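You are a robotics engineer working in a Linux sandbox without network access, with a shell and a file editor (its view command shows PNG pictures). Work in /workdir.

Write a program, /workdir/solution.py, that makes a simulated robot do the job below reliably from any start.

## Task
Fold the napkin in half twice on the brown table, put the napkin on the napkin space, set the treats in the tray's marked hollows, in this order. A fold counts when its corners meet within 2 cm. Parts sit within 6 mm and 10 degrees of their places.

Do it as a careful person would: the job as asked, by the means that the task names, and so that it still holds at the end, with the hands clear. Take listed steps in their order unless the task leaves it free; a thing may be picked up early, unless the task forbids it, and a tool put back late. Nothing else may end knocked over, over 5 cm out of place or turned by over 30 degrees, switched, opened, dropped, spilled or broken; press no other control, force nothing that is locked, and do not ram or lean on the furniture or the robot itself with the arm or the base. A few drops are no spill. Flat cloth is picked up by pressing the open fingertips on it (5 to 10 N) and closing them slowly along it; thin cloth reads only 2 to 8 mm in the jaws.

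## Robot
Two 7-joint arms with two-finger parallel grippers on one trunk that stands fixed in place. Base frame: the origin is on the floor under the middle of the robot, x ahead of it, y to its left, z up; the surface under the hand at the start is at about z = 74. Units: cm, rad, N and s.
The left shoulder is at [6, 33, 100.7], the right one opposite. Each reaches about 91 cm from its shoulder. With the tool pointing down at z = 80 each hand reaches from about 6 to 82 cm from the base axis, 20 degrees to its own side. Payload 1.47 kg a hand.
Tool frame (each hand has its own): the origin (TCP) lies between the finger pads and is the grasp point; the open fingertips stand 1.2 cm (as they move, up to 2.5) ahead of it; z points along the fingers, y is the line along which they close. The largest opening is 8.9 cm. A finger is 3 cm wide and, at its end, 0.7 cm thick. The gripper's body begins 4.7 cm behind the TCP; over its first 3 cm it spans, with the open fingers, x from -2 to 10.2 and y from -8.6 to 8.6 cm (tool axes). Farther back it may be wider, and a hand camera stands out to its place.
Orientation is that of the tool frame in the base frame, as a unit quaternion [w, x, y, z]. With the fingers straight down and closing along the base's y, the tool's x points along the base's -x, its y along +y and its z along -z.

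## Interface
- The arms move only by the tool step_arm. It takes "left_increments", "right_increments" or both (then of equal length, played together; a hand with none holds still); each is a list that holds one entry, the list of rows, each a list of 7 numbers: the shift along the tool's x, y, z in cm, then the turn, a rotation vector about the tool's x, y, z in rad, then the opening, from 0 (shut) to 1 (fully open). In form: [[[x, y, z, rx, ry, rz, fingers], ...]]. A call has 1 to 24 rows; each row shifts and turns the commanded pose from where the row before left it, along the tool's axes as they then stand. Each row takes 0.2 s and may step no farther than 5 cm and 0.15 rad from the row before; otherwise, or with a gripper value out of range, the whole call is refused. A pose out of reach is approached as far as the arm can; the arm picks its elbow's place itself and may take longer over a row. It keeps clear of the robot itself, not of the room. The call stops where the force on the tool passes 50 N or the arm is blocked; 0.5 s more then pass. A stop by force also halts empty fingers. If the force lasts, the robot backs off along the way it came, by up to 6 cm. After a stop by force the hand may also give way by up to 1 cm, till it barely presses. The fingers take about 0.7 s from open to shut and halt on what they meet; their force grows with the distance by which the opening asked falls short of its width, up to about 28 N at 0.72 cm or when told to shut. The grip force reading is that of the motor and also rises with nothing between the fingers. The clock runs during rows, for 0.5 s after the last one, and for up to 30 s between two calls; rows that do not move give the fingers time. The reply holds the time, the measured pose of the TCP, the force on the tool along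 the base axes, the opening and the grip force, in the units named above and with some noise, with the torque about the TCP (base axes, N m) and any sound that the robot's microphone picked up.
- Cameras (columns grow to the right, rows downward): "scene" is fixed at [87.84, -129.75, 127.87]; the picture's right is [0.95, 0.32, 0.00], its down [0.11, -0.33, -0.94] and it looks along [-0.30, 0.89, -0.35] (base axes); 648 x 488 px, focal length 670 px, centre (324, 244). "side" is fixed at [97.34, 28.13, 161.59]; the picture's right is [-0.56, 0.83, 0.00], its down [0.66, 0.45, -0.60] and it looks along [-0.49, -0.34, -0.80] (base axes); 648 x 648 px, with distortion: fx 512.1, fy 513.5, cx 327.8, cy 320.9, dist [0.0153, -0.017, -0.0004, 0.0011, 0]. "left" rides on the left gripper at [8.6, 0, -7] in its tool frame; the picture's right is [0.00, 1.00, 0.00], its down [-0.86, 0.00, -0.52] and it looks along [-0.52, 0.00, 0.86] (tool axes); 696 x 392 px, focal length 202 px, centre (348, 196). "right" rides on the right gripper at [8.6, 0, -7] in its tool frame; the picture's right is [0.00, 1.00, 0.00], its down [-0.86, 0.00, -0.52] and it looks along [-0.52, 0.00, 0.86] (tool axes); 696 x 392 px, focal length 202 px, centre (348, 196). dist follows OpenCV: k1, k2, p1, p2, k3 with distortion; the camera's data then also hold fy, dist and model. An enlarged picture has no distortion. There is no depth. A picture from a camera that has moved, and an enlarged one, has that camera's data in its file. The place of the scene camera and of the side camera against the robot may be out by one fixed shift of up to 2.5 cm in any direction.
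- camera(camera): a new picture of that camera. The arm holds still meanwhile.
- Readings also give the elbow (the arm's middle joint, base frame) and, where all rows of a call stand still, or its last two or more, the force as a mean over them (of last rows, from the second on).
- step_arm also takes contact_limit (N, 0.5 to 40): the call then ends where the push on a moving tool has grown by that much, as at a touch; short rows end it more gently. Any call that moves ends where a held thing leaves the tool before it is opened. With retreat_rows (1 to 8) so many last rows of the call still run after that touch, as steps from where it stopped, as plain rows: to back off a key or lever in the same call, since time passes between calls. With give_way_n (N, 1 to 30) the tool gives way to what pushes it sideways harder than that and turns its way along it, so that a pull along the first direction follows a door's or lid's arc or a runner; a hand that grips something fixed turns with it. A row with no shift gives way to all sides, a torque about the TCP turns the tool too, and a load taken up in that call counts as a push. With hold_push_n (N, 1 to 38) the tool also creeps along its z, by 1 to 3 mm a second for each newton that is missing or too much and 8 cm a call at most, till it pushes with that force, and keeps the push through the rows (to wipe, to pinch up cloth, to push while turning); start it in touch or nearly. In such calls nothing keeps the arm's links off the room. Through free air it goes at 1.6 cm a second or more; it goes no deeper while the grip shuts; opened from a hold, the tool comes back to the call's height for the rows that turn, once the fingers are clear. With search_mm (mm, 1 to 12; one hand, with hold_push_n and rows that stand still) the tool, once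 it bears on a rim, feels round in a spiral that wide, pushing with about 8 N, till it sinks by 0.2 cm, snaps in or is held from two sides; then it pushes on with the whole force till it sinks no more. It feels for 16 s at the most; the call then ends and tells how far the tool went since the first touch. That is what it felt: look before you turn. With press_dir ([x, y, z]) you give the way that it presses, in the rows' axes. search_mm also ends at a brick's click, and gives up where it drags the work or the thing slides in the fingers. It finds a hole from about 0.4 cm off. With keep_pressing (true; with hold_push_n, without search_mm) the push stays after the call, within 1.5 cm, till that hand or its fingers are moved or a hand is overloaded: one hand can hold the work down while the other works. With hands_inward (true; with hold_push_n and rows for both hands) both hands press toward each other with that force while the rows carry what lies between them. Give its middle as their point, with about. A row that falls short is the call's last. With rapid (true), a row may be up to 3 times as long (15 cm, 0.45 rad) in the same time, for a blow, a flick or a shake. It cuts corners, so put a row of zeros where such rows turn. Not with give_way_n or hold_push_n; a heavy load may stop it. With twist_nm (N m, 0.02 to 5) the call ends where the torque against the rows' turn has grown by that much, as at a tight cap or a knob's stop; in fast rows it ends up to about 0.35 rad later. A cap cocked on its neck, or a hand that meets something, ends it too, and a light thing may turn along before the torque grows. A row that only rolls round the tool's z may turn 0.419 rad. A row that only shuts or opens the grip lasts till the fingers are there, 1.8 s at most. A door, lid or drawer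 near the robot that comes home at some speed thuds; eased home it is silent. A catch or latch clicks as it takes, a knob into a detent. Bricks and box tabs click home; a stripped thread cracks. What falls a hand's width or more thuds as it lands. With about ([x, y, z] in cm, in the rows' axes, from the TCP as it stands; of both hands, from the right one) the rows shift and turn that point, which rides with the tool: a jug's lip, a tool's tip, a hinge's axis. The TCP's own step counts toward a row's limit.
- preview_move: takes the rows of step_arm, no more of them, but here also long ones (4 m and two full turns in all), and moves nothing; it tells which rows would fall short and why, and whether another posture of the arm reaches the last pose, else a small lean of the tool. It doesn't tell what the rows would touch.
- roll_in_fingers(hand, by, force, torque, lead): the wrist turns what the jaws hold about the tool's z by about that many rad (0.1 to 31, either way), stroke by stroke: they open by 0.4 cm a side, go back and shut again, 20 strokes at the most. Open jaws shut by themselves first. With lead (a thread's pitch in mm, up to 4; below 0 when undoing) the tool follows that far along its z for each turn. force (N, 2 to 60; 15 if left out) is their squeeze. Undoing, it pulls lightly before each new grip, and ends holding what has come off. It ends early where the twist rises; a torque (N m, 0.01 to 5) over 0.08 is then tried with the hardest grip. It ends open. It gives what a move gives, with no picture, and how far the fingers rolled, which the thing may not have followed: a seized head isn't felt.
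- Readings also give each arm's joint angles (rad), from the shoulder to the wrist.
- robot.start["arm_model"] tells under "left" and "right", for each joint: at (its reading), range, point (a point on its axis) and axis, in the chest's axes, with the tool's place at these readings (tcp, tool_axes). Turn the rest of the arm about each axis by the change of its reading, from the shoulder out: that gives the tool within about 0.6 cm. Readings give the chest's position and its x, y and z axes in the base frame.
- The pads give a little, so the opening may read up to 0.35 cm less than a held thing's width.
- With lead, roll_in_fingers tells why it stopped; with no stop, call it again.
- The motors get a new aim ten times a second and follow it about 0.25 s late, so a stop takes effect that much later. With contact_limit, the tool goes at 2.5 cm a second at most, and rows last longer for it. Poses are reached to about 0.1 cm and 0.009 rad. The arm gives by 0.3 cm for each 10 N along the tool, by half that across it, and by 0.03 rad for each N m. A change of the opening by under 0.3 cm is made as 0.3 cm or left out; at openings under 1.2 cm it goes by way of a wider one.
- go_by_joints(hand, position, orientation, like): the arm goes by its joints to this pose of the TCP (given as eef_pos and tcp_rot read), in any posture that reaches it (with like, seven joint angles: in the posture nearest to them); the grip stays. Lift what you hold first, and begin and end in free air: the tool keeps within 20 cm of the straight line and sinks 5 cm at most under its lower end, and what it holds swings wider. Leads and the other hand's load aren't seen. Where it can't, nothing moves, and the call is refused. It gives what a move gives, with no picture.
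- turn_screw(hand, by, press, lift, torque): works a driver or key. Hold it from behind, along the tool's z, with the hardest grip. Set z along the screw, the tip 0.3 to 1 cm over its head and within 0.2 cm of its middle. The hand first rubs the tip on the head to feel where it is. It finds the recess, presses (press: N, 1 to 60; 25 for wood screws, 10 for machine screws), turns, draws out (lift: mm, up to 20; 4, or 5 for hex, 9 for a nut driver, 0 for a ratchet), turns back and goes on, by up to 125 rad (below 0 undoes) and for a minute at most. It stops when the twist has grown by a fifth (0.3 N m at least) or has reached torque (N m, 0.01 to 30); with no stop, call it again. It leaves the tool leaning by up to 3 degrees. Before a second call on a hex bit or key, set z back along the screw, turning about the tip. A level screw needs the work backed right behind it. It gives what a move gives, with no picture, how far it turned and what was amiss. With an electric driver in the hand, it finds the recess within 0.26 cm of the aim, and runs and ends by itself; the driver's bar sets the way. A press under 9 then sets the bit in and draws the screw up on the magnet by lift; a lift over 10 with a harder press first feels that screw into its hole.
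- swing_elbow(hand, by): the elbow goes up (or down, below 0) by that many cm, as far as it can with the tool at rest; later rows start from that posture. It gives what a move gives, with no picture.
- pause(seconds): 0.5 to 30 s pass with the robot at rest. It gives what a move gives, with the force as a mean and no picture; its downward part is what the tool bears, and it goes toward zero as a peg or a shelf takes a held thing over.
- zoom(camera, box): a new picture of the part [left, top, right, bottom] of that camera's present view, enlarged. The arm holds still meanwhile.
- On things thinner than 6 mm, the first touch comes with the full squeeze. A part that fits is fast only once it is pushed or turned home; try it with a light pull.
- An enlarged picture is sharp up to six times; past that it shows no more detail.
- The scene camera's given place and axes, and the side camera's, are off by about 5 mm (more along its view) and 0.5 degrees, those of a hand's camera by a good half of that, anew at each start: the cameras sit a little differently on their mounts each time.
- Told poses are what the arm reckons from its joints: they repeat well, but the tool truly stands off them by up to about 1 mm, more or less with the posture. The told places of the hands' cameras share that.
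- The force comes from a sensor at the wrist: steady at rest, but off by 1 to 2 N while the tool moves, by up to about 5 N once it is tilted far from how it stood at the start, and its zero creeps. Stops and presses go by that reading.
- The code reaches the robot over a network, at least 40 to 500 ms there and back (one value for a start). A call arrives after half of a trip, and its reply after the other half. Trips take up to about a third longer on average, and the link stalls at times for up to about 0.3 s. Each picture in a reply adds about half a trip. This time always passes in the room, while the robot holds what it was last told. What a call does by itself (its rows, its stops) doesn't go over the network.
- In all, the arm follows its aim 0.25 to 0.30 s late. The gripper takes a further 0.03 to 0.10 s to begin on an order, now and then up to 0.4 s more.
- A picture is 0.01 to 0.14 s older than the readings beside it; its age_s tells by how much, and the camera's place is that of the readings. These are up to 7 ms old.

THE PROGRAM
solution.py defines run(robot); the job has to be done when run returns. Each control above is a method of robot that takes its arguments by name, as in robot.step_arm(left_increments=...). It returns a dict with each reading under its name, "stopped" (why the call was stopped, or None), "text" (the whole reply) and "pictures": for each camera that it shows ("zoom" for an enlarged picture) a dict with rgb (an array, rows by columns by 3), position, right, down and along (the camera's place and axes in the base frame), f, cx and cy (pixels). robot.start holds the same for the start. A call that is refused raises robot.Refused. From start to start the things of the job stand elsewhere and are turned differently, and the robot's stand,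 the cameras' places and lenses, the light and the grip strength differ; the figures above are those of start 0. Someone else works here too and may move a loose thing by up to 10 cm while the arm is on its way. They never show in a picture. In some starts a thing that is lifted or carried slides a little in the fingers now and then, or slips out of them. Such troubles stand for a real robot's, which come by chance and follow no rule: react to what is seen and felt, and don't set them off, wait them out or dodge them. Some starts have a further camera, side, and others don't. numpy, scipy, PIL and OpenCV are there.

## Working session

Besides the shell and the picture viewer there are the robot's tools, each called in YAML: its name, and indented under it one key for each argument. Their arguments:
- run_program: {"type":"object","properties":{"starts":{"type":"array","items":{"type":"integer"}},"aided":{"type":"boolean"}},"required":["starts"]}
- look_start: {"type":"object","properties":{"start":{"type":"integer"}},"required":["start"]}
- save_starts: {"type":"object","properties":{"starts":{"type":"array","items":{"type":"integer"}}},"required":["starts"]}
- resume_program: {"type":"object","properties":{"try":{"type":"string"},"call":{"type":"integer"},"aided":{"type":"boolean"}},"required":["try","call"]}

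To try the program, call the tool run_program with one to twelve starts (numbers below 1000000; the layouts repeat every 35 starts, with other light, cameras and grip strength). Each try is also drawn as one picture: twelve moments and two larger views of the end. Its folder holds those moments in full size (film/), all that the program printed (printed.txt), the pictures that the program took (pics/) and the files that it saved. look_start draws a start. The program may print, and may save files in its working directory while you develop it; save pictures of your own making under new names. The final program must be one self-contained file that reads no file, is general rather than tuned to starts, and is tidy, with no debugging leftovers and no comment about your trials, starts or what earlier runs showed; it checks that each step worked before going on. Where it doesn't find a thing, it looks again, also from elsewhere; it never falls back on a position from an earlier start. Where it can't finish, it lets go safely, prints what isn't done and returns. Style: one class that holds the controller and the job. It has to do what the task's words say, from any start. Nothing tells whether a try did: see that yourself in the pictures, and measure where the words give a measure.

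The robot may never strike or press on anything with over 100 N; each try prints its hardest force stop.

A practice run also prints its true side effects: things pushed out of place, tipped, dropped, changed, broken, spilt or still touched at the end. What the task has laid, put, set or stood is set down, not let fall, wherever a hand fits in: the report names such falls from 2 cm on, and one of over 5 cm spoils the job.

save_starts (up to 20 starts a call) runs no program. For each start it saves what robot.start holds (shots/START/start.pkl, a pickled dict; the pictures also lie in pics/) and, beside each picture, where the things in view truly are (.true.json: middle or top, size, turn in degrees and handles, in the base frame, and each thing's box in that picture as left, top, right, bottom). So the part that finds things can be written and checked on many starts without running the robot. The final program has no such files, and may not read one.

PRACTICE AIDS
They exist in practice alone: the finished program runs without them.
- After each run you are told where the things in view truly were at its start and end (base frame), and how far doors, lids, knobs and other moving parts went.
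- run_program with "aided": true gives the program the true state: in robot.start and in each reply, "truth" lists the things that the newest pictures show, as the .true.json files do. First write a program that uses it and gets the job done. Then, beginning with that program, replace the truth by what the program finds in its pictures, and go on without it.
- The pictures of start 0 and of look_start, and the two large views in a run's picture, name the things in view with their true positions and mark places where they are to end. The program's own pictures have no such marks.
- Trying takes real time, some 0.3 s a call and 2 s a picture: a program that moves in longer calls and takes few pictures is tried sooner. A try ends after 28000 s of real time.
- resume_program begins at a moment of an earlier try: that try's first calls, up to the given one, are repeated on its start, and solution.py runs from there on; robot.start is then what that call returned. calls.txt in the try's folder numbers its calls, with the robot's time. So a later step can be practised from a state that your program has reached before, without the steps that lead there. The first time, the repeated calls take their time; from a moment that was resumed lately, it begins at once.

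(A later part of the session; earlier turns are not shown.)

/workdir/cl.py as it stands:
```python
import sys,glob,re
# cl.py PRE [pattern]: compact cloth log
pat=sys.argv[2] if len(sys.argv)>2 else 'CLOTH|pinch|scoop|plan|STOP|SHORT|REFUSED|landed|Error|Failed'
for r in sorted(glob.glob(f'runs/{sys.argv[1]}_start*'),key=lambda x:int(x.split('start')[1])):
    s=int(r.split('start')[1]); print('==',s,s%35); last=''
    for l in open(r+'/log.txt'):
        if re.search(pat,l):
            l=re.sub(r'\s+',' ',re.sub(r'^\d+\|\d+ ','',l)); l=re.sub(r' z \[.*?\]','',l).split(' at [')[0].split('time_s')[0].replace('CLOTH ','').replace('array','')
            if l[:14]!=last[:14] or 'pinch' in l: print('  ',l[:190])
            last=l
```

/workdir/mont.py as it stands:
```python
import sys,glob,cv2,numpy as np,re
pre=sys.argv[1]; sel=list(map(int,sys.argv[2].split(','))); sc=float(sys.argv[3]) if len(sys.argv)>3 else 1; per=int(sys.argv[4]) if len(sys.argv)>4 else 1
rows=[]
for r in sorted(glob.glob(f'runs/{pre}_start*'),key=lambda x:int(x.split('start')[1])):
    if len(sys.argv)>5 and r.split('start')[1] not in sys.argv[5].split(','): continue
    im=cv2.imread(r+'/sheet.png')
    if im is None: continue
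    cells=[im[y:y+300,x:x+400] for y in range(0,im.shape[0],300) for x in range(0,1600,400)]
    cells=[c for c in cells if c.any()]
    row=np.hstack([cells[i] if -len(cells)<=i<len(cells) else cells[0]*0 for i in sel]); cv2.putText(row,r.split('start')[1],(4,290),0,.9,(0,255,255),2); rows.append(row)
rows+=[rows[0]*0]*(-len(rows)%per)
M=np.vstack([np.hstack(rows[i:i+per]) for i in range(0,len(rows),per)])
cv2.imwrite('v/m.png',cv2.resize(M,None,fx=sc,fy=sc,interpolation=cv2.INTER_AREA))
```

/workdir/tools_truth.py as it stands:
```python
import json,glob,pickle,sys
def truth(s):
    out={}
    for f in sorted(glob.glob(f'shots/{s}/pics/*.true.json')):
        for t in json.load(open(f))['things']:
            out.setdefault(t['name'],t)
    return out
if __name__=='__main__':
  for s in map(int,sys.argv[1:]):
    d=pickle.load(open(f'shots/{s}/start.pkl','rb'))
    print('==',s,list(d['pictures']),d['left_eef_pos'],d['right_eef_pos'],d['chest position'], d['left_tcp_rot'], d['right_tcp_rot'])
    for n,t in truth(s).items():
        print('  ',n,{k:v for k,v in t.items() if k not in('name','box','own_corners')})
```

View /workdir/v/m.png

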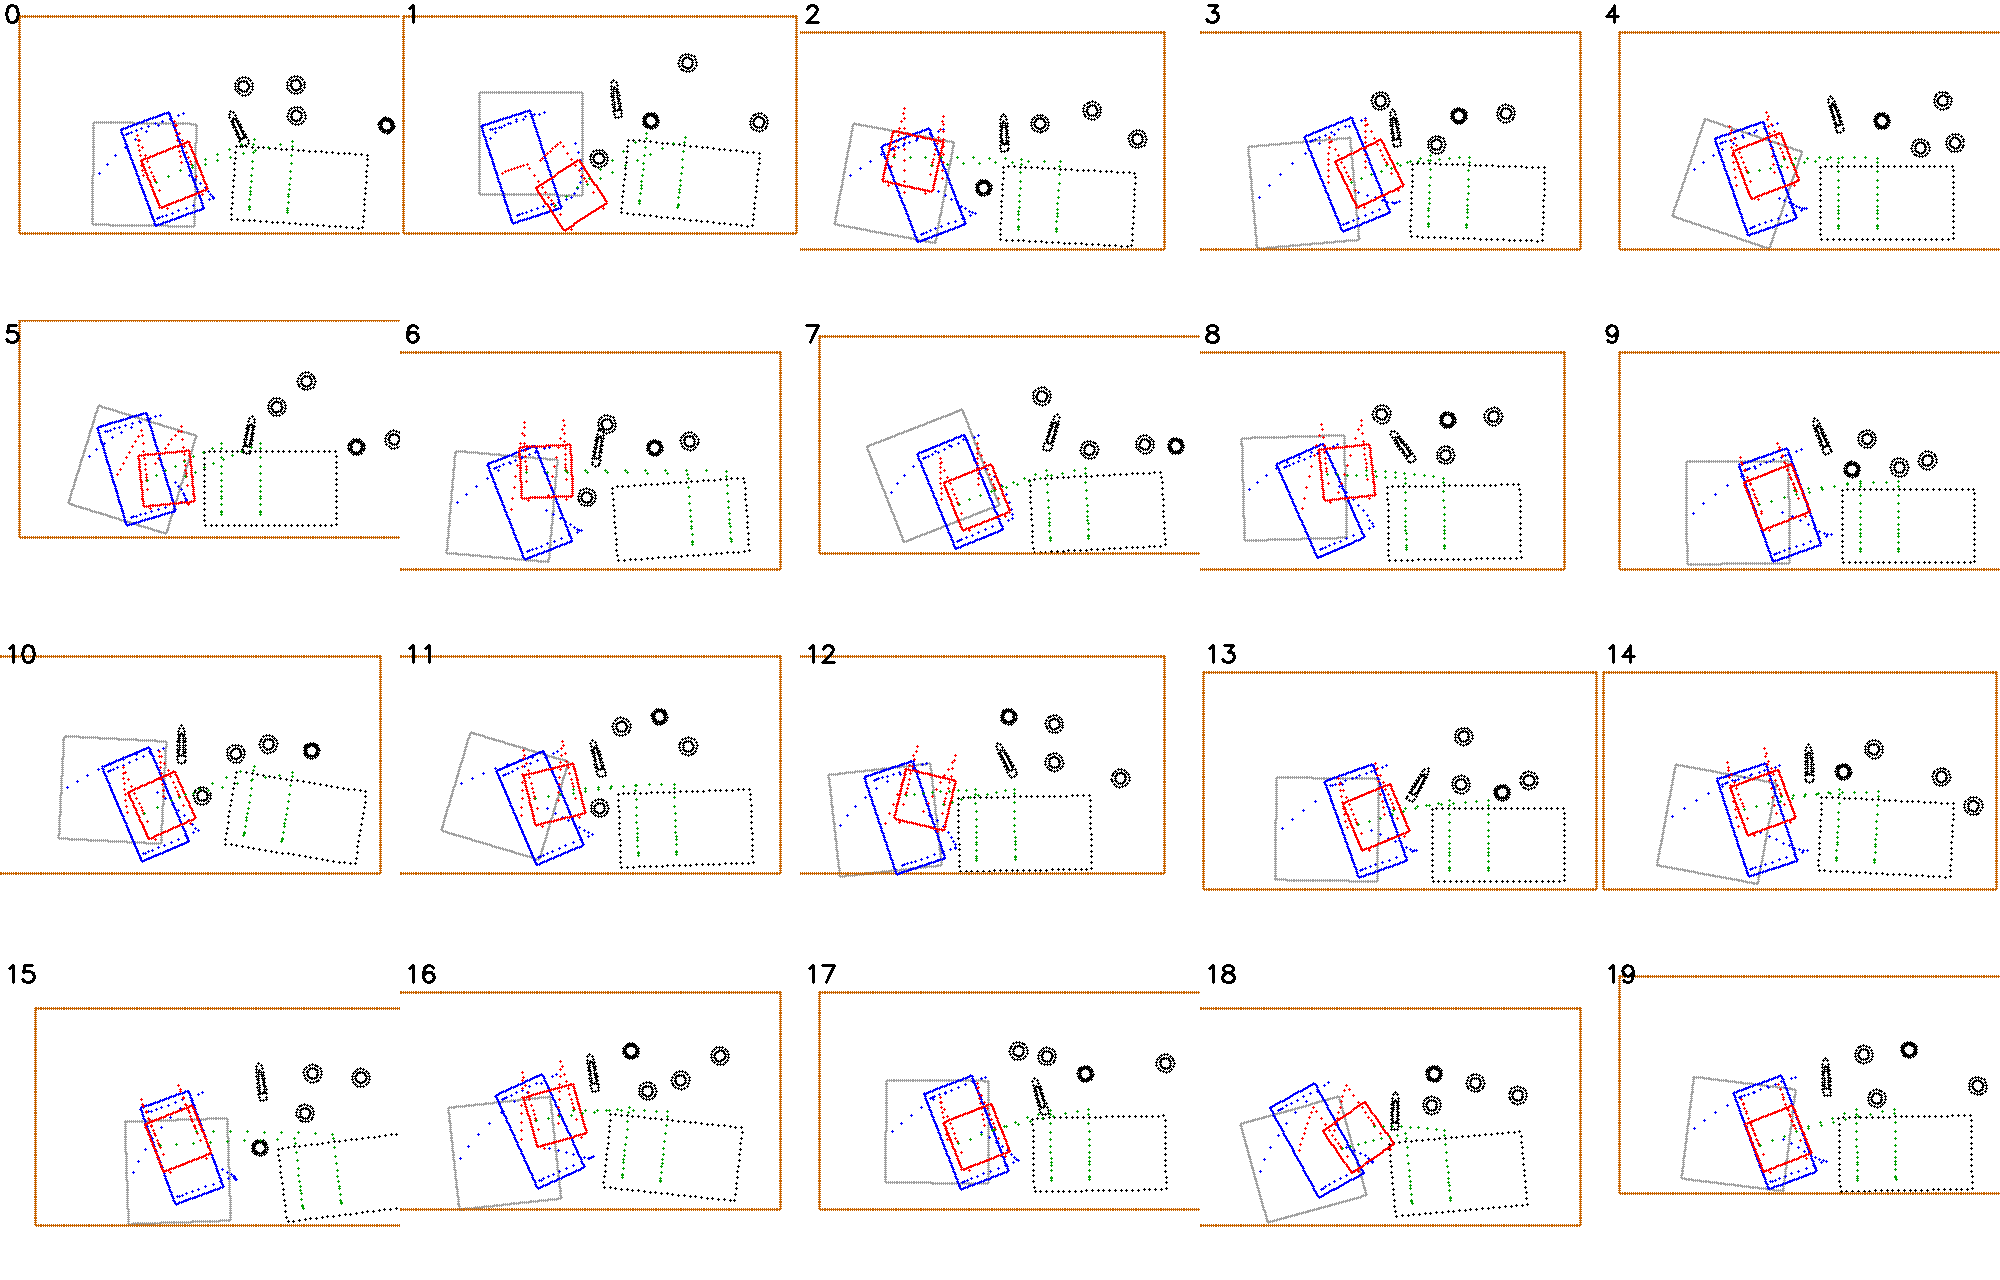

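run_program:
  starts: [280,285,290,291,294,287,315,320,321,323,331,334]
  aided: true

```text
start 280: the program ran to its end; ended at 118 s after 46 calls; force stops 0; side effects: none; picture: runs/037_start280/film.png
truly, at the start (base frame, cm): napkin middle [50.6, 17.4, 74.2], its own corners [[34.8, 33.2, 74.0], [34.2, 2.1, 74.0], [66.2, 1.1, 74.1], [66.8, 33.1, 74.0]], 100% lying open; brown table top [66.0, -5.0, 74.0], turned -90.0 degrees; napkin space top [47.1, -22.0, 74.8], turned -94.0 degrees; wooden treat tray middle [46.5, -31.1, 74.9], turned -94.0 degrees; small milk bottle middle [65.7, -58.3, 79.2], turned 145.0 degrees; mince pie middle [78.3, -30.0, 75.4], turned -69.0 degrees; small orange middle [68.8, -30.3, 76.2], turned 134.0 degrees; small apple middle [78.0, -13.7, 76.4], turned -91.0 degrees; carrot middle [64.8, -11.9, 75.1], turned 25.0 degrees
truly, at the end (base frame, cm): napkin middle [46.8, -21.8, 75.3], its own corners [[54.3, -29.1, 74.8], [53.7, -29.2, 74.8], [53.2, -29.8, 74.8], [54.2, -28.4, 75.2]], 22% lying open; brown table top [66.0, -5.0, 74.0], turned -90.0 degrees; napkin space top [47.1, -22.0, 74.8], turned -94.0 degrees; wooden treat tray middle [46.5, -31.1, 74.9], turned -94.0 degrees; small milk bottle middle [65.7, -58.3, 79.2], turned 145.0 degrees; mince pie middle [78.3, -30.0, 75.4], turned -69.0 degrees; small orange middle [68.8, -30.3, 76.2], turned 134.0 degrees; small apple middle [78.0, -13.7, 76.4], turned -91.0 degrees; carrot middle [64.8, -11.9, 75.1], turned 25.0 degrees
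27 strip 0.5 square 0.9 square 1.0 tray 1.8

start 285: the program ran to its end; ended at 117 s after 46 calls; force stops 0; side effects: none; picture: runs/037_start285/film.png
truly, at the start (base frame, cm): napkin middle [58.3, 21.1, 74.2], its own corners [[47.5, 40.7, 74.0], [38.4, 11.0, 74.0], [68.8, 1.2, 74.1], [78.2, 31.7, 74.0]], 100% lying open; brown table top [71.0, -5.0, 74.0], turned -90.0 degrees; napkin space top [52.2, -12.9, 74.8], turned -90.0 degrees; wooden treat tray middle [52.3, -22.0, 74.9], turned -90.0 degrees; small milk bottle middle [65.3, -48.9, 79.2], turned -101.0 degrees; mince pie middle [85.8, -33.3, 75.4], turned -131.0 degrees; small orange middle [77.8, -24.0, 76.2], turned -39.0 degrees; small apple middle [67.6, -60.7, 76.4], turned 44.0 degrees; carrot middle [68.9, -15.4, 75.1], turned -10.0 degrees
truly, at the end (base frame, cm): napkin middle [52.5, -12.6, 75.2], its own corners [[60.8, -18.8, 75.7], [60.3, -19.0, 75.6], [60.6, -19.4, 74.8], [59.8, -18.9, 75.5]], 21% lying open; brown table top [71.0, -5.0, 74.0], turned -90.0 degrees; napkin space top [52.2, -12.9, 74.8], turned -90.0 degrees; wooden treat tray middle [52.3, -22.0, 74.9], turned -90.0 degrees; small milk bottle middle [65.3, -48.9, 79.2], turned -101.0 degrees; mince pie middle [85.8, -33.3, 75.4], turned -131.0 degrees; small orange middle [77.8, -24.0, 76.2], turned -39.0 degrees; small apple middle [67.6, -60.7, 76.4], turned 44.0 degrees; carrot middle [68.9, -15.4, 75.1], turned -10.0 degrees
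27 strip 0.5 square 1.2 square 1.2 tray 1.2

start 290: the program ran to its end; ended at 108 s after 48 calls; force stops 0; side effects: none; picture: runs/037_start290/film.png
truly, at the start (base frame, cm): napkin middle [58.2, 27.3, 74.2], its own corners [[43.1, 43.8, 74.0], [41.2, 12.5, 74.0], [73.1, 10.9, 74.0], [75.1, 42.1, 74.0]], 100% lying open; brown table top [66.0, 5.0, 74.0], turned -90.0 degrees; napkin space top [50.8, -20.9, 74.8], turned -99.0 degrees; wooden treat tray middle [49.4, -29.9, 74.9], turned -99.0 degrees; small milk bottle middle [70.4, -34.9, 79.2], turned 169.0 degrees; mince pie middle [56.3, -0.7, 75.4], turned -111.0 degrees; small orange middle [72.4, -21.4, 76.2], turned -67.0 degrees; small apple middle [69.4, -11.2, 76.4], turned -137.0 degrees; carrot middle [72.3, 5.8, 75.2], turned -1.0 degrees
truly, at the end (base frame, cm): napkin middle [50.5, -20.7, 75.2], its own corners [[57.1, -28.3, 74.8], [55.7, -29.4, 74.9], [56.4, -29.5, 74.8], [56.6, -28.0, 75.0]], 22% lying open; brown table top [66.0, 5.0, 74.0], turned -90.0 degrees; napkin space top [50.8, -20.9, 74.8], turned -99.0 degrees; wooden treat tray middle [49.4, -29.9, 74.9], turned -99.0 degrees; small milk bottle middle [70.4, -34.9, 79.2], turned 169.0 degrees; mince pie middle [56.3, -0.7, 75.4], turned -111.0 degrees; small orange middle [72.4, -21.4, 76.2], turned -67.0 degrees; small apple middle [69.4, -11.2, 76.4], turned -137.0 degrees; carrot middle [72.3, 5.8, 75.1], turned -1.0 degrees
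27 strip 0.5 square 0.7 square 0.7 tray 1.8

start 291: the program ran to its end; ended at 143 s after 70 calls; force stops 0; side effects: none; picture: runs/037_start291/film.png
truly, at the start (base frame, cm): napkin middle [56.3, 29.7, 74.2], its own corners [[45.3, 49.2, 74.0], [36.4, 19.4, 74.0], [67.0, 9.8, 74.1], [76.1, 40.5, 74.0]], 100% lying open; brown table top [66.0, 5.0, 74.0], turned -90.0 degrees; napkin space top [45.8, -17.7, 74.8], turned -88.0 degrees; wooden treat tray middle [46.1, -26.8, 74.9], turned -88.0 degrees; small milk bottle middle [81.0, -18.6, 79.2], turned -36.0 degrees; mince pie middle [52.4, 0.1, 75.4], turned -9.0 degrees; small orange middle [71.7, -27.6, 76.2], turned -61.0 degrees; small apple middle [77.9, -6.8, 76.4], turned 67.0 degrees; carrot middle [67.9, 0.8, 75.1], turned 15.0 degrees
truly, at the end (base frame, cm): napkin middle [45.3, -17.8, 75.2], its own corners [[52.5, -25.2, 74.8], [51.4, -25.7, 74.9], [51.9, -25.7, 74.8], [50.5, -25.6, 75.1]], 21% lying open; brown table top [66.0, 5.0, 74.0], turned -90.0 degrees; napkin space top [45.8, -17.7, 74.8], turned -88.0 degrees; wooden treat tray middle [46.1, -26.8, 74.9], turned -88.0 degrees; small milk bottle middle [81.0, -18.6, 79.2], turned -36.0 degrees; mince pie middle [52.4, 0.1, 75.4], turned -9.0 degrees; small orange middle [71.7, -27.6, 76.2], turned -61.0 degrees; small apple middle [77.9, -6.8, 76.4], turned 67.0 degrees; carrot middle [67.9, 0.8, 75.1], turned 15.0 degrees
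27 strip 0.4 square 1.3 square 1.3 square 1.7 square 1.8 tray 2.1

start 294: the program ran to its end; ended at 114 s after 46 calls; force stops 0; side effects: none; picture: runs/037_start294/film.png
truly, at the start (base frame, cm): napkin middle [47.5, 26.0, 74.2], its own corners [[34.6, 44.2, 74.0], [28.8, 13.7, 74.0], [60.2, 7.4, 74.1], [66.1, 38.8, 74.0]], 100% lying open; brown table top [61.0, 0.0, 74.0], turned -90.0 degrees; napkin space top [43.9, -17.7, 74.8], turned -93.0 degrees; wooden treat tray middle [43.4, -26.9, 74.9], turned -93.0 degrees; small milk bottle middle [63.8, -13.6, 79.2], turned -92.0 degrees; mince pie middle [62.2, -44.2, 75.4], turned -171.0 degrees; small orange middle [53.1, -54.2, 76.2], turned -42.0 degrees; small apple middle [70.8, -23.1, 76.4], turned -31.0 degrees; carrot middle [66.3, -2.9, 75.1], turned 2.0 degrees
truly, at the end (base frame, cm): napkin middle [43.5, -17.8, 75.2], its own corners [[49.9, -25.8, 75.4], [50.9, -24.8, 75.0], [51.2, -25.2, 74.8], [49.7, -25.0, 75.2]], 22% lying open; brown table top [61.0, 0.0, 74.0], turned -90.0 degrees; napkin space top [43.9, -17.7, 74.8], turned -93.0 degrees; wooden treat tray middle [43.4, -26.9, 74.9], turned -93.0 degrees; small milk bottle middle [63.8, -13.6, 79.2], turned -92.0 degrees; mince pie middle [62.2, -44.2, 75.4], turned -171.0 degrees; small orange middle [53.1, -54.2, 76.2], turned -42.0 degrees; small apple middle [70.8, -23.1, 76.4], turned -31.0 degrees; carrot middle [66.3, -2.9, 75.1], turned 2.0 degrees
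27 strip 0.5 square 1.1 square 1.1 tray 1.6

start 287: the program ran to its end; ended at 136 s after 69 calls; force stops 0; side effects: none; picture: runs/037_start287/film.png
truly, at the start (base frame, cm): napkin middle [56.4, 20.9, 74.2], its own corners [[35.8, 29.6, 74.0], [47.0, 0.6, 74.0], [77.0, 11.8, 74.1], [65.4, 41.6, 74.0]], 100% lying open; brown table top [66.0, -5.0, 74.0], turned -90.0 degrees; napkin space top [44.4, -21.4, 74.8], turned -87.0 degrees; wooden treat tray middle [44.8, -30.5, 74.9], turned -87.0 degrees; small milk bottle middle [65.6, -55.0, 79.2], turned 137.0 degrees; mince pie middle [64.4, -28.0, 75.4], turned -146.0 degrees; small orange middle [66.1, -45.3, 76.2], turned 88.0 degrees; small apple middle [81.1, -13.1, 76.4], turned 45.0 degrees; carrot middle [69.7, -16.3, 75.1], turned -17.0 degrees
truly, at the end (base frame, cm): napkin middle [44.2, -21.4, 75.3], its own corners [[51.7, -29.1, 74.8], [50.9, -28.4, 74.8], [51.5, -27.4, 74.8], [51.1, -28.8, 74.9]], 20% lying open; brown table top [66.0, -5.0, 74.0], turned -90.0 degrees; napkin space top [44.4, -21.4, 74.8], turned -87.0 degrees; wooden treat tray middle [44.8, -30.5, 74.9], turned -87.0 degrees; small milk bottle middle [65.6, -55.0, 79.2], turned 137.0 degrees; mince pie middle [64.4, -28.0, 75.4], turned -146.0 degrees; small orange middle [66.1, -45.3, 76.2], turned 88.0 degrees; small apple middle [81.1, -13.1, 76.4], turned 45.0 degrees; carrot middle [69.7, -16.3, 75.1], turned -17.0 degrees
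27 strip 0.6 square 2.0 square 2.0 square 2.2 square 1.6 tray 1.7

start 315: the program ran to its end; ended at 109 s after 46 calls; force stops 0; side effects: none; picture: runs/037_start315/film.png
truly, at the start (base frame, cm): napkin middle [50.6, 17.4, 74.2], its own corners [[34.8, 33.2, 74.0], [34.2, 2.1, 74.0], [66.2, 1.1, 74.1], [66.8, 33.1, 74.0]], 100% lying open; brown table top [66.0, -5.0, 74.0], turned -90.0 degrees; napkin space top [47.1, -22.0, 74.8], turned -94.0 degrees; wooden treat tray middle [46.5, -31.1, 74.9], turned -94.0 degrees; small milk bottle middle [65.7, -58.3, 79.2], turned 145.0 degrees; mince pie middle [78.3, -30.0, 75.4], turned -69.0 degrees; small orange middle [68.8, -30.3, 76.2], turned 134.0 degrees; small apple middle [78.0, -13.7, 76.4], turned -91.0 degrees; carrot middle [64.8, -11.9, 75.1], turned 25.0 degrees
truly, at the end (base frame, cm): napkin middle [46.7, -22.1, 75.4], its own corners [[53.6, -30.2, 75.6], [53.5, -29.3, 75.5], [53.3, -29.2, 75.4], [51.7, -30.0, 75.5]], 21% lying open; brown table top [66.0, -5.0, 74.0], turned -90.0 degrees; napkin space top [47.1, -22.0, 74.8], turned -94.0 degrees; wooden treat tray middle [46.5, -31.1, 74.9], turned -94.0 degrees; small milk bottle middle [65.7, -58.3, 79.2], turned 145.0 degrees; mince pie middle [78.3, -30.0, 75.4], turned -69.0 degrees; small orange middle [68.8, -30.3, 76.2], turned 134.0 degrees; small apple middle [78.0, -13.7, 76.4], turned -91.0 degrees; carrot middle [64.8, -11.9, 75.1], turned 25.0 degrees
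38 strip 0.8 square 2.1 square 2.1 tray 1.9

start 320: the program ran to its end; ended at 107 s after 46 calls; force stops 0; side effects: none; picture: runs/037_start320/film.png
truly, at the start (base frame, cm): napkin middle [58.3, 21.1, 74.2], its own corners [[47.5, 40.7, 74.0], [38.4, 11.0, 74.0], [68.8, 1.2, 74.1], [78.2, 31.7, 74.0]], 100% lying open; brown table top [71.0, -5.0, 74.0], turned -90.0 degrees; napkin space top [52.2, -12.9, 74.8], turned -90.0 degrees; wooden treat tray middle [52.3, -22.0, 74.9], turned -90.0 degrees; small milk bottle middle [65.3, -48.9, 79.2], turned -101.0 degrees; mince pie middle [85.8, -33.3, 75.4], turned -131.0 degrees; small orange middle [77.8, -24.0, 76.2], turned -39.0 degrees; small apple middle [67.6, -60.7, 76.4], turned 44.0 degrees; carrot middle [68.9, -15.4, 75.1], turned -10.0 degrees
truly, at the end (base frame, cm): napkin middle [52.2, -12.6, 75.2], its own corners [[60.3, -19.2, 74.9], [60.0, -18.9, 74.9], [60.3, -19.1, 74.8], [59.6, -19.2, 75.0]], 21% lying open; brown table top [71.0, -5.0, 74.0], turned -90.0 degrees; napkin space top [52.2, -12.9, 74.8], turned -90.0 degrees; wooden treat tray middle [52.3, -22.0, 74.9], turned -90.0 degrees; small milk bottle middle [65.3, -48.9, 79.2], turned -101.0 degrees; mince pie middle [85.8, -33.3, 75.4], turned -131.0 degrees; small orange middle [77.8, -24.0, 76.2], turned -39.0 degrees; small apple middle [67.6, -60.7, 76.4], turned 44.0 degrees; carrot middle [68.9, -15.4, 75.1], turned -10.0 degrees
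38 strip 0.3 square 0.6 square 0.6 tray 0.7

start 321: the program ran to its end; ended at 158 s after 65 calls; force stops 0; side effects: none; picture: runs/037_start321/film.png
truly, at the start (base frame, cm): napkin middle [46.8, 30.6, 74.2], its own corners [[32.1, 47.5, 74.0], [29.4, 16.5, 74.0], [61.3, 13.3, 74.1], [64.0, 45.1, 74.0]], 100% lying open; brown table top [61.0, 5.0, 74.0], turned -90.0 degrees; napkin space top [43.3, -34.4, 74.8], turned 94.0 degrees; wooden treat tray middle [42.7, -25.3, 74.9], turned 94.0 degrees; small milk bottle middle [65.0, -17.1, 79.2], turned -48.0 degrees; mince pie middle [49.6, 4.1, 75.4], turned 103.0 degrees; small orange middle [67.1, -28.0, 76.2], turned 45.0 degrees; small apple middle [72.4, -2.2, 76.4], turned 96.0 degrees; carrot middle [65.1, 0.5, 75.1], turned -9.0 degrees
truly, at the end (base frame, cm): napkin middle [57.4, 16.0, 74.4], its own corners [[65.5, 9.2, 74.1], [65.0, 9.8, 74.1], [64.8, 8.8, 74.0], [64.6, 9.2, 74.2]], 21% lying open; brown table top [61.0, 5.0, 74.0], turned -90.0 degrees; napkin space top [43.3, -34.4, 74.8], turned 94.0 degrees; wooden treat tray middle [42.7, -25.3, 74.9], turned 94.0 degrees; small milk bottle middle [65.0, -17.1, 79.2], turned -48.0 degrees; mince pie middle [49.6, 4.1, 75.4], turned 103.0 degrees; small orange middle [67.1, -28.0, 76.2], turned 45.0 degrees; small apple middle [72.4, -2.2, 76.4], turned 96.0 degrees; carrot middle [65.1, 0.5, 75.1], turned -9.0 degrees; blue greeting card middle [87.0, 17.0, 79.3], turned -81.0 degrees; green greeting card middle [87.0, 33.0, 79.3], turned -96.0 degrees
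EXC Failed('no scoop')

start 323: the program ran to its end; ended at 101 s after 46 calls; force stops 0; side effects: none; picture: runs/037_start323/film.png
truly, at the start (base frame, cm): napkin middle [52.6, 33.0, 74.2], its own corners [[36.1, 48.1, 74.0], [37.0, 17.0, 74.0], [68.9, 17.5, 74.1], [68.0, 49.4, 74.0]], 100% lying open; brown table top [61.0, 10.0, 74.0], turned -90.0 degrees; napkin space top [41.5, -7.9, 74.8], turned -89.0 degrees; wooden treat tray middle [41.7, -17.0, 74.9], turned -89.0 degrees; small milk bottle middle [73.7, -14.9, 79.2], turned -47.0 degrees; mince pie middle [62.7, -14.3, 75.4], turned -149.0 degrees; small orange middle [74.8, -29.2, 76.2], turned 154.0 degrees; small apple middle [75.5, 5.7, 76.4], turned 9.0 degrees; carrot middle [65.5, -0.8, 75.1], turned 36.0 degrees
truly, at the end (base frame, cm): napkin middle [41.6, -8.2, 75.2], its own corners [[49.6, -14.9, 75.8], [47.9, -16.2, 74.8], [48.5, -16.1, 74.8], [48.9, -14.4, 75.6]], 22% lying open; brown table top [61.0, 10.0, 74.0], turned -90.0 degrees; napkin space top [41.6, -7.9, 74.8], turned -89.0 degrees; wooden treat tray middle [41.7, -17.0, 74.9], turned -89.0 degrees; small milk bottle middle [73.7, -14.9, 79.2], turned -47.0 degrees; mince pie middle [62.7, -14.3, 75.4], turned -149.0 degrees; small orange middle [74.8, -29.2, 76.2], turned 154.0 degrees; small apple middle [75.5, 5.7, 76.4], turned 9.0 degrees; carrot middle [65.5, -0.8, 75.1], turned 36.0 degrees
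38 strip 0.8 square 1.8 square 1.8 tray 2.5

start 331: the program ran to its end; ended at 112 s after 47 calls; force stops 0; side effects: none; picture: runs/037_start331/film.png
truly, at the start (base frame, cm): napkin middle [44.7, 29.8, 74.2], its own corners [[27.1, 43.5, 74.0], [30.4, 12.6, 74.0], [62.2, 15.6, 74.1], [58.8, 47.4, 74.0]], 100% lying open; brown table top [61.0, 5.0, 74.0], turned -90.0 degrees; napkin space top [44.3, -13.7, 74.8], turned -96.0 degrees; wooden treat tray middle [43.3, -22.8, 74.9], turned -96.0 degrees; small milk bottle middle [76.5, -9.7, 79.2], turned 71.0 degrees; mince pie middle [64.0, -14.9, 75.4], turned -49.0 degrees; small orange middle [67.4, -25.2, 76.2], turned -72.0 degrees; small apple middle [75.0, -37.5, 76.4], turned 82.0 degrees; carrot middle [69.7, 2.3, 75.1], turned 9.0 degrees
truly, at the end (base frame, cm): napkin middle [43.9, -13.8, 75.3], its own corners [[51.3, -21.2, 75.2], [49.7, -22.0, 74.9], [50.4, -21.4, 74.8], [50.5, -21.1, 75.3]], 22% lying open; brown table top [61.0, 5.0, 74.0], turned -90.0 degrees; napkin space top [44.3, -13.7, 74.8], turned -96.0 degrees; wooden treat tray middle [43.3, -22.8, 74.9], turned -96.0 degrees; small milk bottle middle [76.5, -9.7, 79.2], turned 71.0 degrees; mince pie middle [64.0, -14.9, 75.4], turned -49.0 degrees; small orange middle [67.4, -25.2, 76.2], turned -72.0 degrees; small apple middle [75.0, -37.5, 76.4], turned 82.0 degrees; carrot middle [69.7, 2.3, 75.1], turned 9.0 degrees
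38 strip 0.8 square 1.3 square 1.3 tray 1.8

start 334: the program ran to its end; ended at 107 s after 45 calls; force stops 0; side effects: none; picture: runs/037_start334/film.png
truly, at the start (base frame, cm): napkin middle [50.7, 19.2, 74.2], its own corners [[36.7, 36.6, 74.0], [32.8, 5.7, 74.0], [64.5, 1.4, 74.1], [68.5, 33.1, 74.0]], 100% lying open; brown table top [66.0, -5.0, 74.0], turned -90.0 degrees; napkin space top [44.4, -23.8, 74.8], turned -89.0 degrees; wooden treat tray middle [44.5, -33.0, 74.9], turned -89.0 degrees; small milk bottle middle [76.9, -34.1, 79.2], turned 73.0 degrees; mince pie middle [61.7, -24.0, 75.4], turned 23.0 degrees; small orange middle [65.6, -55.6, 76.2], turned -86.0 degrees; small apple middle [75.4, -19.9, 76.4], turned 20.0 degrees; carrot middle [68.3, -8.2, 75.1], turned 3.0 degrees
truly, at the end (base frame, cm): napkin middle [44.1, -24.0, 75.2], its own corners [[51.3, -31.5, 74.9], [51.3, -31.3, 74.8], [51.8, -31.1, 74.8], [51.1, -30.5, 75.2]], 21% lying open; brown table top [66.0, -5.0, 74.0], turned -90.0 degrees; napkin space top [44.4, -23.8, 74.8], turned -89.0 degrees; wooden treat tray middle [44.5, -33.0, 74.9], turned -89.0 degrees; small milk bottle middle [76.9, -34.1, 79.2], turned 73.0 degrees; mince pie middle [61.7, -24.0, 75.4], turned 23.0 degrees; small orange middle [65.6, -55.6, 76.2], turned -86.0 degrees; small apple middle [75.4, -19.9, 76.4], turned 20.0 degrees; carrot middle [68.3, -8.2, 75.1], turned 3.0 degrees
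38 strip 0.5 square 1.1 square 1.1 tray 1.1
```

```bash
cd /workdir; python stats.py 037; python cl.py 037 'CLOTH (squ|tray)|scoop|SHORT|landed' | sed 's/open 0.2. ctr.*//' | cut -c1-130; python mont.py 037 -5,-4,-3,-2,-1 0.5 2
```

```text
== 037 27
strip  n6 along [-0.32 -0.38] sd [ 0.13  0.07] across [ 0.05  0.17] sd [ 0.17  0.11] gaps 0.5 0.6 0.6 0.5 0.4 0.5
square n6 along [-0.28  0.05 -0.01  0.24] sd [ 0.27  0.21  0.21  0.23] across [ 0.17 -0.06  0.04 -0.16] sd [ 0.37  0.21  0.52  0.37] gaps 0.9 1.2 2.0 0.7 1.3 1.1
tray   n6 along [-0.37  0.16 -0.17  0.38] sd [ 0.44  0.35  0.42  0.46] across [ 0.01  0.10  0.15 -0.25] sd [ 0.48  0.32  0.59  0.42] gaps 1.8 1.2 1.7 1.8 2.1 1.6
== 037 38
strip  n6 along [-0.52 -0.47] sd [ 0.19  0.12] across [-0.10  0.20] sd [ 0.18  0.15] gaps 0.8 0.3 0.5 0.8 0.8 0.5
square n6 along [-0.47  0.10  0.07  0.30] sd [ 0.34  0.35  0.13  0.28] across [ 0.12  0.00  0.04 -0.16] sd [ 0.32  0.32  0.46  0.34] gaps 2.1 0.6 1.1 1.9 1.3 1.1
tray   n5 along [-0.48  0.24 -0.14  0.38] sd [ 0.35  0.48  0.23  0.52] across [ 0.00  0.22  0.06 -0.28] sd [ 0.40  0.47  0.38  0.49] gaps 1.9 0.7 2.5 1.8 1.1
== 280 0
   SHORT {'left': ([-0.1, -0. , -0.5]), 'right': ([-0.2, -0.2, -0.6])} 
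   square gap 0.93 along [-8.6 -8.1 -8. -8.4] across [7.9 7.8 8.1 7.3] top 76.30 
   scoop 0.25 0.25 
   tray gap 1.77 along [-9. -8.4 -7.9 -8.8] across [7.4 7.6 8.2 6.7] top 77.20 
   landed [ 0.35 -0.15] 
== 285 5
   SHORT {'left': ([-0.2, 0.1, -0.4]), 'right': ([ 0. , -0. , -0.7])} 
   square gap 1.20 along [-8.8 -8.2 -8.3 -8.1] across [7.5 7.9 8.2 7.3] top 76.20 
   scoop 0.20 0.24 
   tray gap 1.17 along [-9.3 -8.8 -9.1 -8.3] across [6.8 7. 7.4 6.9] top 77.30 
   landed [-0.2 -0.25] 
== 287 7
   square gap 2.00 along [-8.2 -7.7 -7.7 -7.7] across [8.7 7.6 6.8 8.4] top 76.90 
   scoop 0.07 0.20 
   square gap 2.25 along [-7.6 -7.3 -7.6 -6.8] across [9.3 8. 7.1 9.1] top 76.10 
   scoop 0.16 0.20 
   square gap 1.61 along [-7.8 -7.4 -7.6 -7. ] across [9. 8. 7.4 8.8] top 76.10 
   scoop 0.20 0.20 
   tray gap 1.71 along [-8.1 -7.3 -8. -7.5] across [8.7 8. 7. 8.4] top 76.80 
   landed [0.12 0.03] 
== 290 10
   SHORT {'left': ([-0.1, -0.1, -0.7]), 'right': ([-0. , 0. , -0.5])} 
   square gap 0.70 along [-8.4 -7.8 -8.4 -7.9] across [7.8 8.1 8.1 7.6] top 76.70 
   scoop 0.32 0.20 
   tray gap 1.78 along [-8.7 -7.5 -8.2 -8.2] across [7.1 8.4 8.4 6.9] top 77.10 
   landed [ 0.35 -0.11] 
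== 291 11
   SHORT {'left': ([-0.1, 0. , -0.6]), 'right': ([ 0. , -0.3, -0.6])} 
   square gap 1.29 along [-8.8 -8.4 -8.2 -7.6] across [7.6 7.5 7.7 7.8] top 76.50 
   square gap 1.34 along [-8.8 -8.4 -8.2 -7.5] across [7.6 7.5 7.7 7.9] top 76.50 
   scoop 0.00 0.19 
   square gap 1.68 along [-7.5 -7.2 -7.2 -5.8] across [8.8 8.5 8.7 8.9] top 76.50 
   scoop 0.15 0.19 
   square gap 1.77 along [-7.6 -7.1 -7.2 -6. ] across [8.5 8.6 8.8 8.7] top 76.90 
   scoop 0.19 0.19 
   tray gap 2.06 along [-7.9 -6.8 -7.3 -5.9] across [8.3 8.8 8.8 8.6] top 77.60 
   landed [0.49 0.13] 
== 294 14
   SHORT {'left': ([-0.1, 0.1, -0.4]), 'right': ([-0.1, -0.1, -0.7])} 
   square gap 1.12 along [-7.8 -8.4 -8.4 -7.8] across [8.4 7.6 8.2 7.5] top 76.70 
   scoop 0.28 0.25 
   tray gap 1.57 along [-7.8 -8.8 -9.1 -7.6] across [8.3 7.3 7.6 7.5] top 78.30 
   landed [0.38 0.06] 
== 315 0
   SHORT {'left': ([-0.2, 0.2, -0.4]), 'right': ([ 0. , -0.1, -0.6])} 
   square gap 2.09 along [-9. -8.5 -8. -7.3] across [7.9 7.2 6.8 7.9] top 76.30 
   scoop 0.21 0.21 
   tray gap 1.93 along [-8.4 -8.3 -8.1 -6.5] across [8.2 7.4 7.3 8.2] top 76.90 
   landed [0.43 0.16] 
== 320 5
   SHORT {'left': ([-0.2, -0. , -0.5]), 'right': ([-0.1, -0.1, -0.7])} 
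   square gap 0.59 along [-8.3 -8.1 -8. -7.8] across [8.3 7.9 8. 7.9] top 76.20 
   scoop 0.24 0.24 
   tray gap 0.73 along [-9.1 -8.8 -9.1 -8.4] across [7.2 6.9 7.2 7.2] top 76.30 
   landed [ 0.1 -0.25] 
== 321 6
   SHORT {'left': ([-0.1, 0.1, -0.4]), 'right': ([-0.1, -0.1, -0.6])} 
   square gap 1.14 along [-8.8 -8.6 -8.3 -8.1] across [7.5 7.2 8.3 7.5] top 76.10 
   scoop 0.17 0.20 
   square gap 1.22 along [-9.1 -8.9 -8.7 -8.2] across [7.2 6.7 7.9 7.3] top 75.60 
   scoop 0.17 0.20 
   square gap 1.24 along [-8.9 -8.6 -8.3 -7.9] across [7.6 6.9 8.1 7.7] top 75.80 
   scoop 0.17 0.20 
   Traceback (most recent call last): | File "solution.py", line 1133, in run | try: f(j) | ~^^^ | File "solution.py", line 1241, 
== 323 8
   SHORT {'left': ([-0.1, 0. , -0.3]), 'right': ([-0.1, -0.2, -0.6])} 
   square gap 1.85 along [-9.3 -7.9 -8.3 -8.4] across [7.1 7.9 8. 7. ] top 76.30 
   scoop 0.29 0.20 
   tray gap 2.46 along [-8.9 -7.2 -7.8 -8.2] across [7.4 8.8 8.7 7. ] top 77.10 
   landed [-0.05 0.35] 
== 331 16
   SHORT {'left': ([-0. , -0. , -0.7]), 'right': ([ 0.1, -0.1, -0.5])} 
   square gap 1.30 along [-9. -7.7 -8.3 -8.2] across [7.7 8.1 7.3 7.6] top 76.90 
   scoop 0.24 0.19 
   tray gap 1.81 along [-9.1 -7.6 -8.3 -8.3] across [7.2 8.2 7.5 7.2] top 77.00 
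   landed [0.34 0.14] 
== 334 19
   square gap 1.08 along [-8.2 -8.4 -8.5 -8.2] across [8.2 7.7 7.8 7.1] top 76.60 
   scoop 0.23 0.27 
   tray gap 1.06 along [-8.1 -8.1 -8.6 -7.9] across [8.3 8.1 7.9 7.3] top 77.70 
   landed [0.24 0.14] 
```

View /workdir/v/m.png

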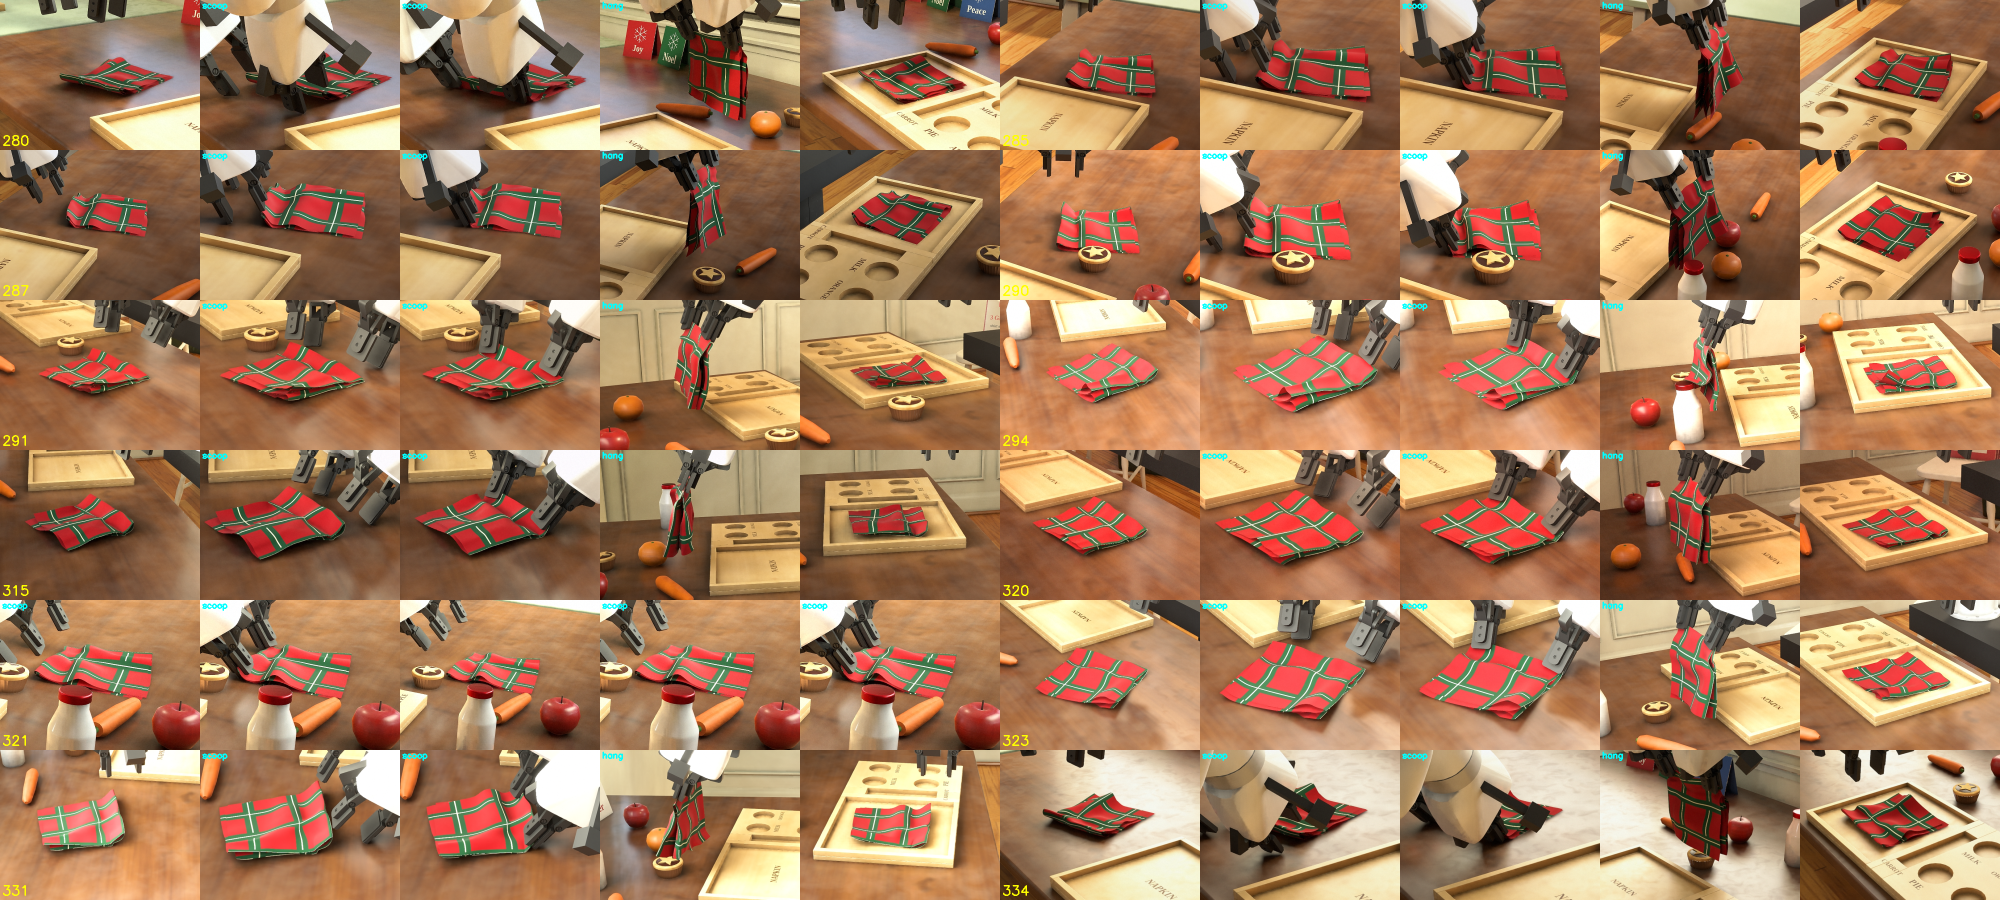

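```bash
cd /workdir
grep -n 'CLOTH square\|CLOTH tray\|napkin (16' runs/031_start*/log.txt | cut -c1-170 | awk -F/ '{print $2,$3}' | grep CLOTH | awk '!s[$1$3$4]++' | head -20; ls runs/031_start*/pics | head -60 | tr '\n' ' '; sed -n 40,60p data.py
```

```text
031_start71 log.txt:29:66|155 CLOTH square gap 2.07 along [-8.8 -9.1 -8.8 -7.6] across [7.3 6.4 7.3 7.8] z [74.8 74.8 74.7 75. ] top 77.50 open 0.23 ctr [-1.   0.5  
031_start71 log.txt:44:85|200 CLOTH tray gap 2.42 along [-8.2 -8.7 -8.9 -7.5] across [7.9 6.1 6.1 8.1] z [76.  76.3 76.4 76.5] top 77.10 open 0.21 ctr [-1.1  0.6  0.
031_start72 log.txt:29:68|143 CLOTH square gap 1.77 along [-8.4 -7.2 -7.8 -7.5] across [7.2 8.5 8.3 8.1] z [74.  74.1 74.  74.2] top 76.40 open 0.22 ctr [-0.8  0.6  
031_start72 log.txt:48:91|193 CLOTH tray gap 2.06 along [-8.4 -7.1 -6.6 -7.5] across [7.1 7.5 8.  7.9] z [74.8 75.7 74.8 75.5] top 77.10 open 0.20 ctr [-0.6  0.8  0.
031_start75 log.txt:30:71|162 CLOTH square gap 1.91 along [-8.4 -8.7 -7.9 -7.9] across [7.6 6.7 8.4 8. ] z [74.  74.  74.  74.1] top 76.50 open 0.23 ctr [-0.9  0.6  
031_start75 log.txt:45:90|205 CLOTH tray gap 2.67 along [-9.2 -9.4 -8.2 -8.1] across [7.1 5.8 8.1 7.8] z [75.  75.2 74.8 74.9] top 77.80 open 0.22 ctr [-1.3  0.4  0.
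031_start78 log.txt:29:66|142 CLOTH square gap 2.06 along [-7.7 -8.7 -7.3 -7.9] across [8.1 7.4 8.9 7.8] z [74.1 74.4 74.  74.2] top 76.10 open 0.24 ctr [-0.9  0.7  
031_start78 log.txt:44:85|181 CLOTH tray gap 2.03 along [-8.1 -9.  -8.  -8. ] across [7.5 5.9 7.5 7.5] z [74.9 75.5 74.9 75. ] top 76.60 open 0.22 ctr [-0.9  0.3  0.
031_start80 log.txt:29:66|128 CLOTH square gap 1.35 along [-8.1 -7.2 -7.  -8.1] across [7.9 8.4 8.5 7.8] z [74.  74.1 74.  74.1] top 76.00 open 0.23 ctr [-0.7  0.6  
031_start80 log.txt:44:85|166 CLOTH tray gap 0.42 along [-7.8 -7.5 -7.5 -7.9] across [8.  8.1 8.1 7.9] z [74.9 74.9 74.8 74.9] top 76.20 open 0.22 ctr [-0.8  0.6  0.
031_start81 log.txt:29:66|158 CLOTH square gap 0.92 along [-7.8 -7.4 -8.  -7.6] across [8.1 7.3 7.5 7.9] z [74.1 74.1 74.  74.2] top 75.70 open 0.21 ctr [-0.5  0.6  
031_start81 log.txt:44:84|199 CLOTH tray gap 1.14 along [-8.2 -7.7 -8.5 -7.8] across [7.7 6.9 7.  7.9] z [74.9 74.9 74.8 74.9] top 76.60 open 0.21 ctr [-0.7  0.6  0.
031_start82 log.txt:29:70|133 CLOTH square gap 2.10 along [-8.4 -8.9 -8.2 -7.8] across [7.6 6.4 8.4 7.8] z [74.  74.  74.  74.1] top 76.10 open 0.23 ctr [-1.1  0.5  
031_start82 log.txt:44:88|167 CLOTH tray gap 1.89 along [-8.2 -8.7 -8.3 -7.6] across [7.9 6.5 8.1 8. ] z [74.9 74.8 74.8 74.9] top 76.90 open 0.22 ctr [-1.2  0.6  0.
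031_start88 log.txt:29:66|127 CLOTH square gap 1.13 along [-8.8 -7.8 -8.2 -7.8] across [8.  8.5 7.8 7.8] z [74.  74.  74.  74.3] top 76.00 open 0.23 ctr [-0.9  0.9  
031_start88 log.txt:44:85|163 CLOTH tray gap 1.64 along [-8.8 -7.7 -8.8 -7.7] across [8.  8.1 7.  7.9] z [75.1 74.9 74.8 75.1] top 77.40 open 0.21 ctr [-1.1  0.9  0.
runs/031_start71/pics: 000_left.json 000_left.png 000_right.json 000_right.png 000_scene.json 000_scene.png 000_side.json 000_side.png 005_zoom.json 005_zoom.png 008_zoom.json 008_zoom.png 010_zoom.json 010_zoom.png 013_zoom.json 013_zoom.png 015_zoom.json 015_zoom.png 021_zoom.json 021_zoom.png 023_zoom.json 023_zoom.png 026_zoom.json 026_zoom.png 028_zoom.json 028_zoom.png 031_zoom.json 031_zoom.png 034_zoom.json 034_zoom.png 041_zoom.json 041_zoom.png 042_zoom.json 042_zoom.png 049_zoom.json 049_zoom.png 060_zoom.json 060_zoom.png 061_zoom.json 061_zoom.png 068_zoom.json 068_zoom.png 069_zoom.json 069_zoom.png 075_zoom.json 075_zoom.png 085_zoom.json 085_zoom.png 086_zoom.json 086_zoom.png 089_zoom.json 089_zoom.png 091_zoom.json 091_zoom.png 092_zoom.json 092_zoom.png 103_zoom.json 103_zoom.png 109_zoom.json         p['hand']=c[1]; j.mount[c[1]]=np.array(c[2:],float); out[int(c[0])]=p
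    return j,out
def label(im,t):
    im=np.ascontiguousarray(np.nan_to_num(im).clip(0,255).astype('uint8')); cv2.putText(im,str(t),(4,22),0,.8,(0,255,255),2); return im
```

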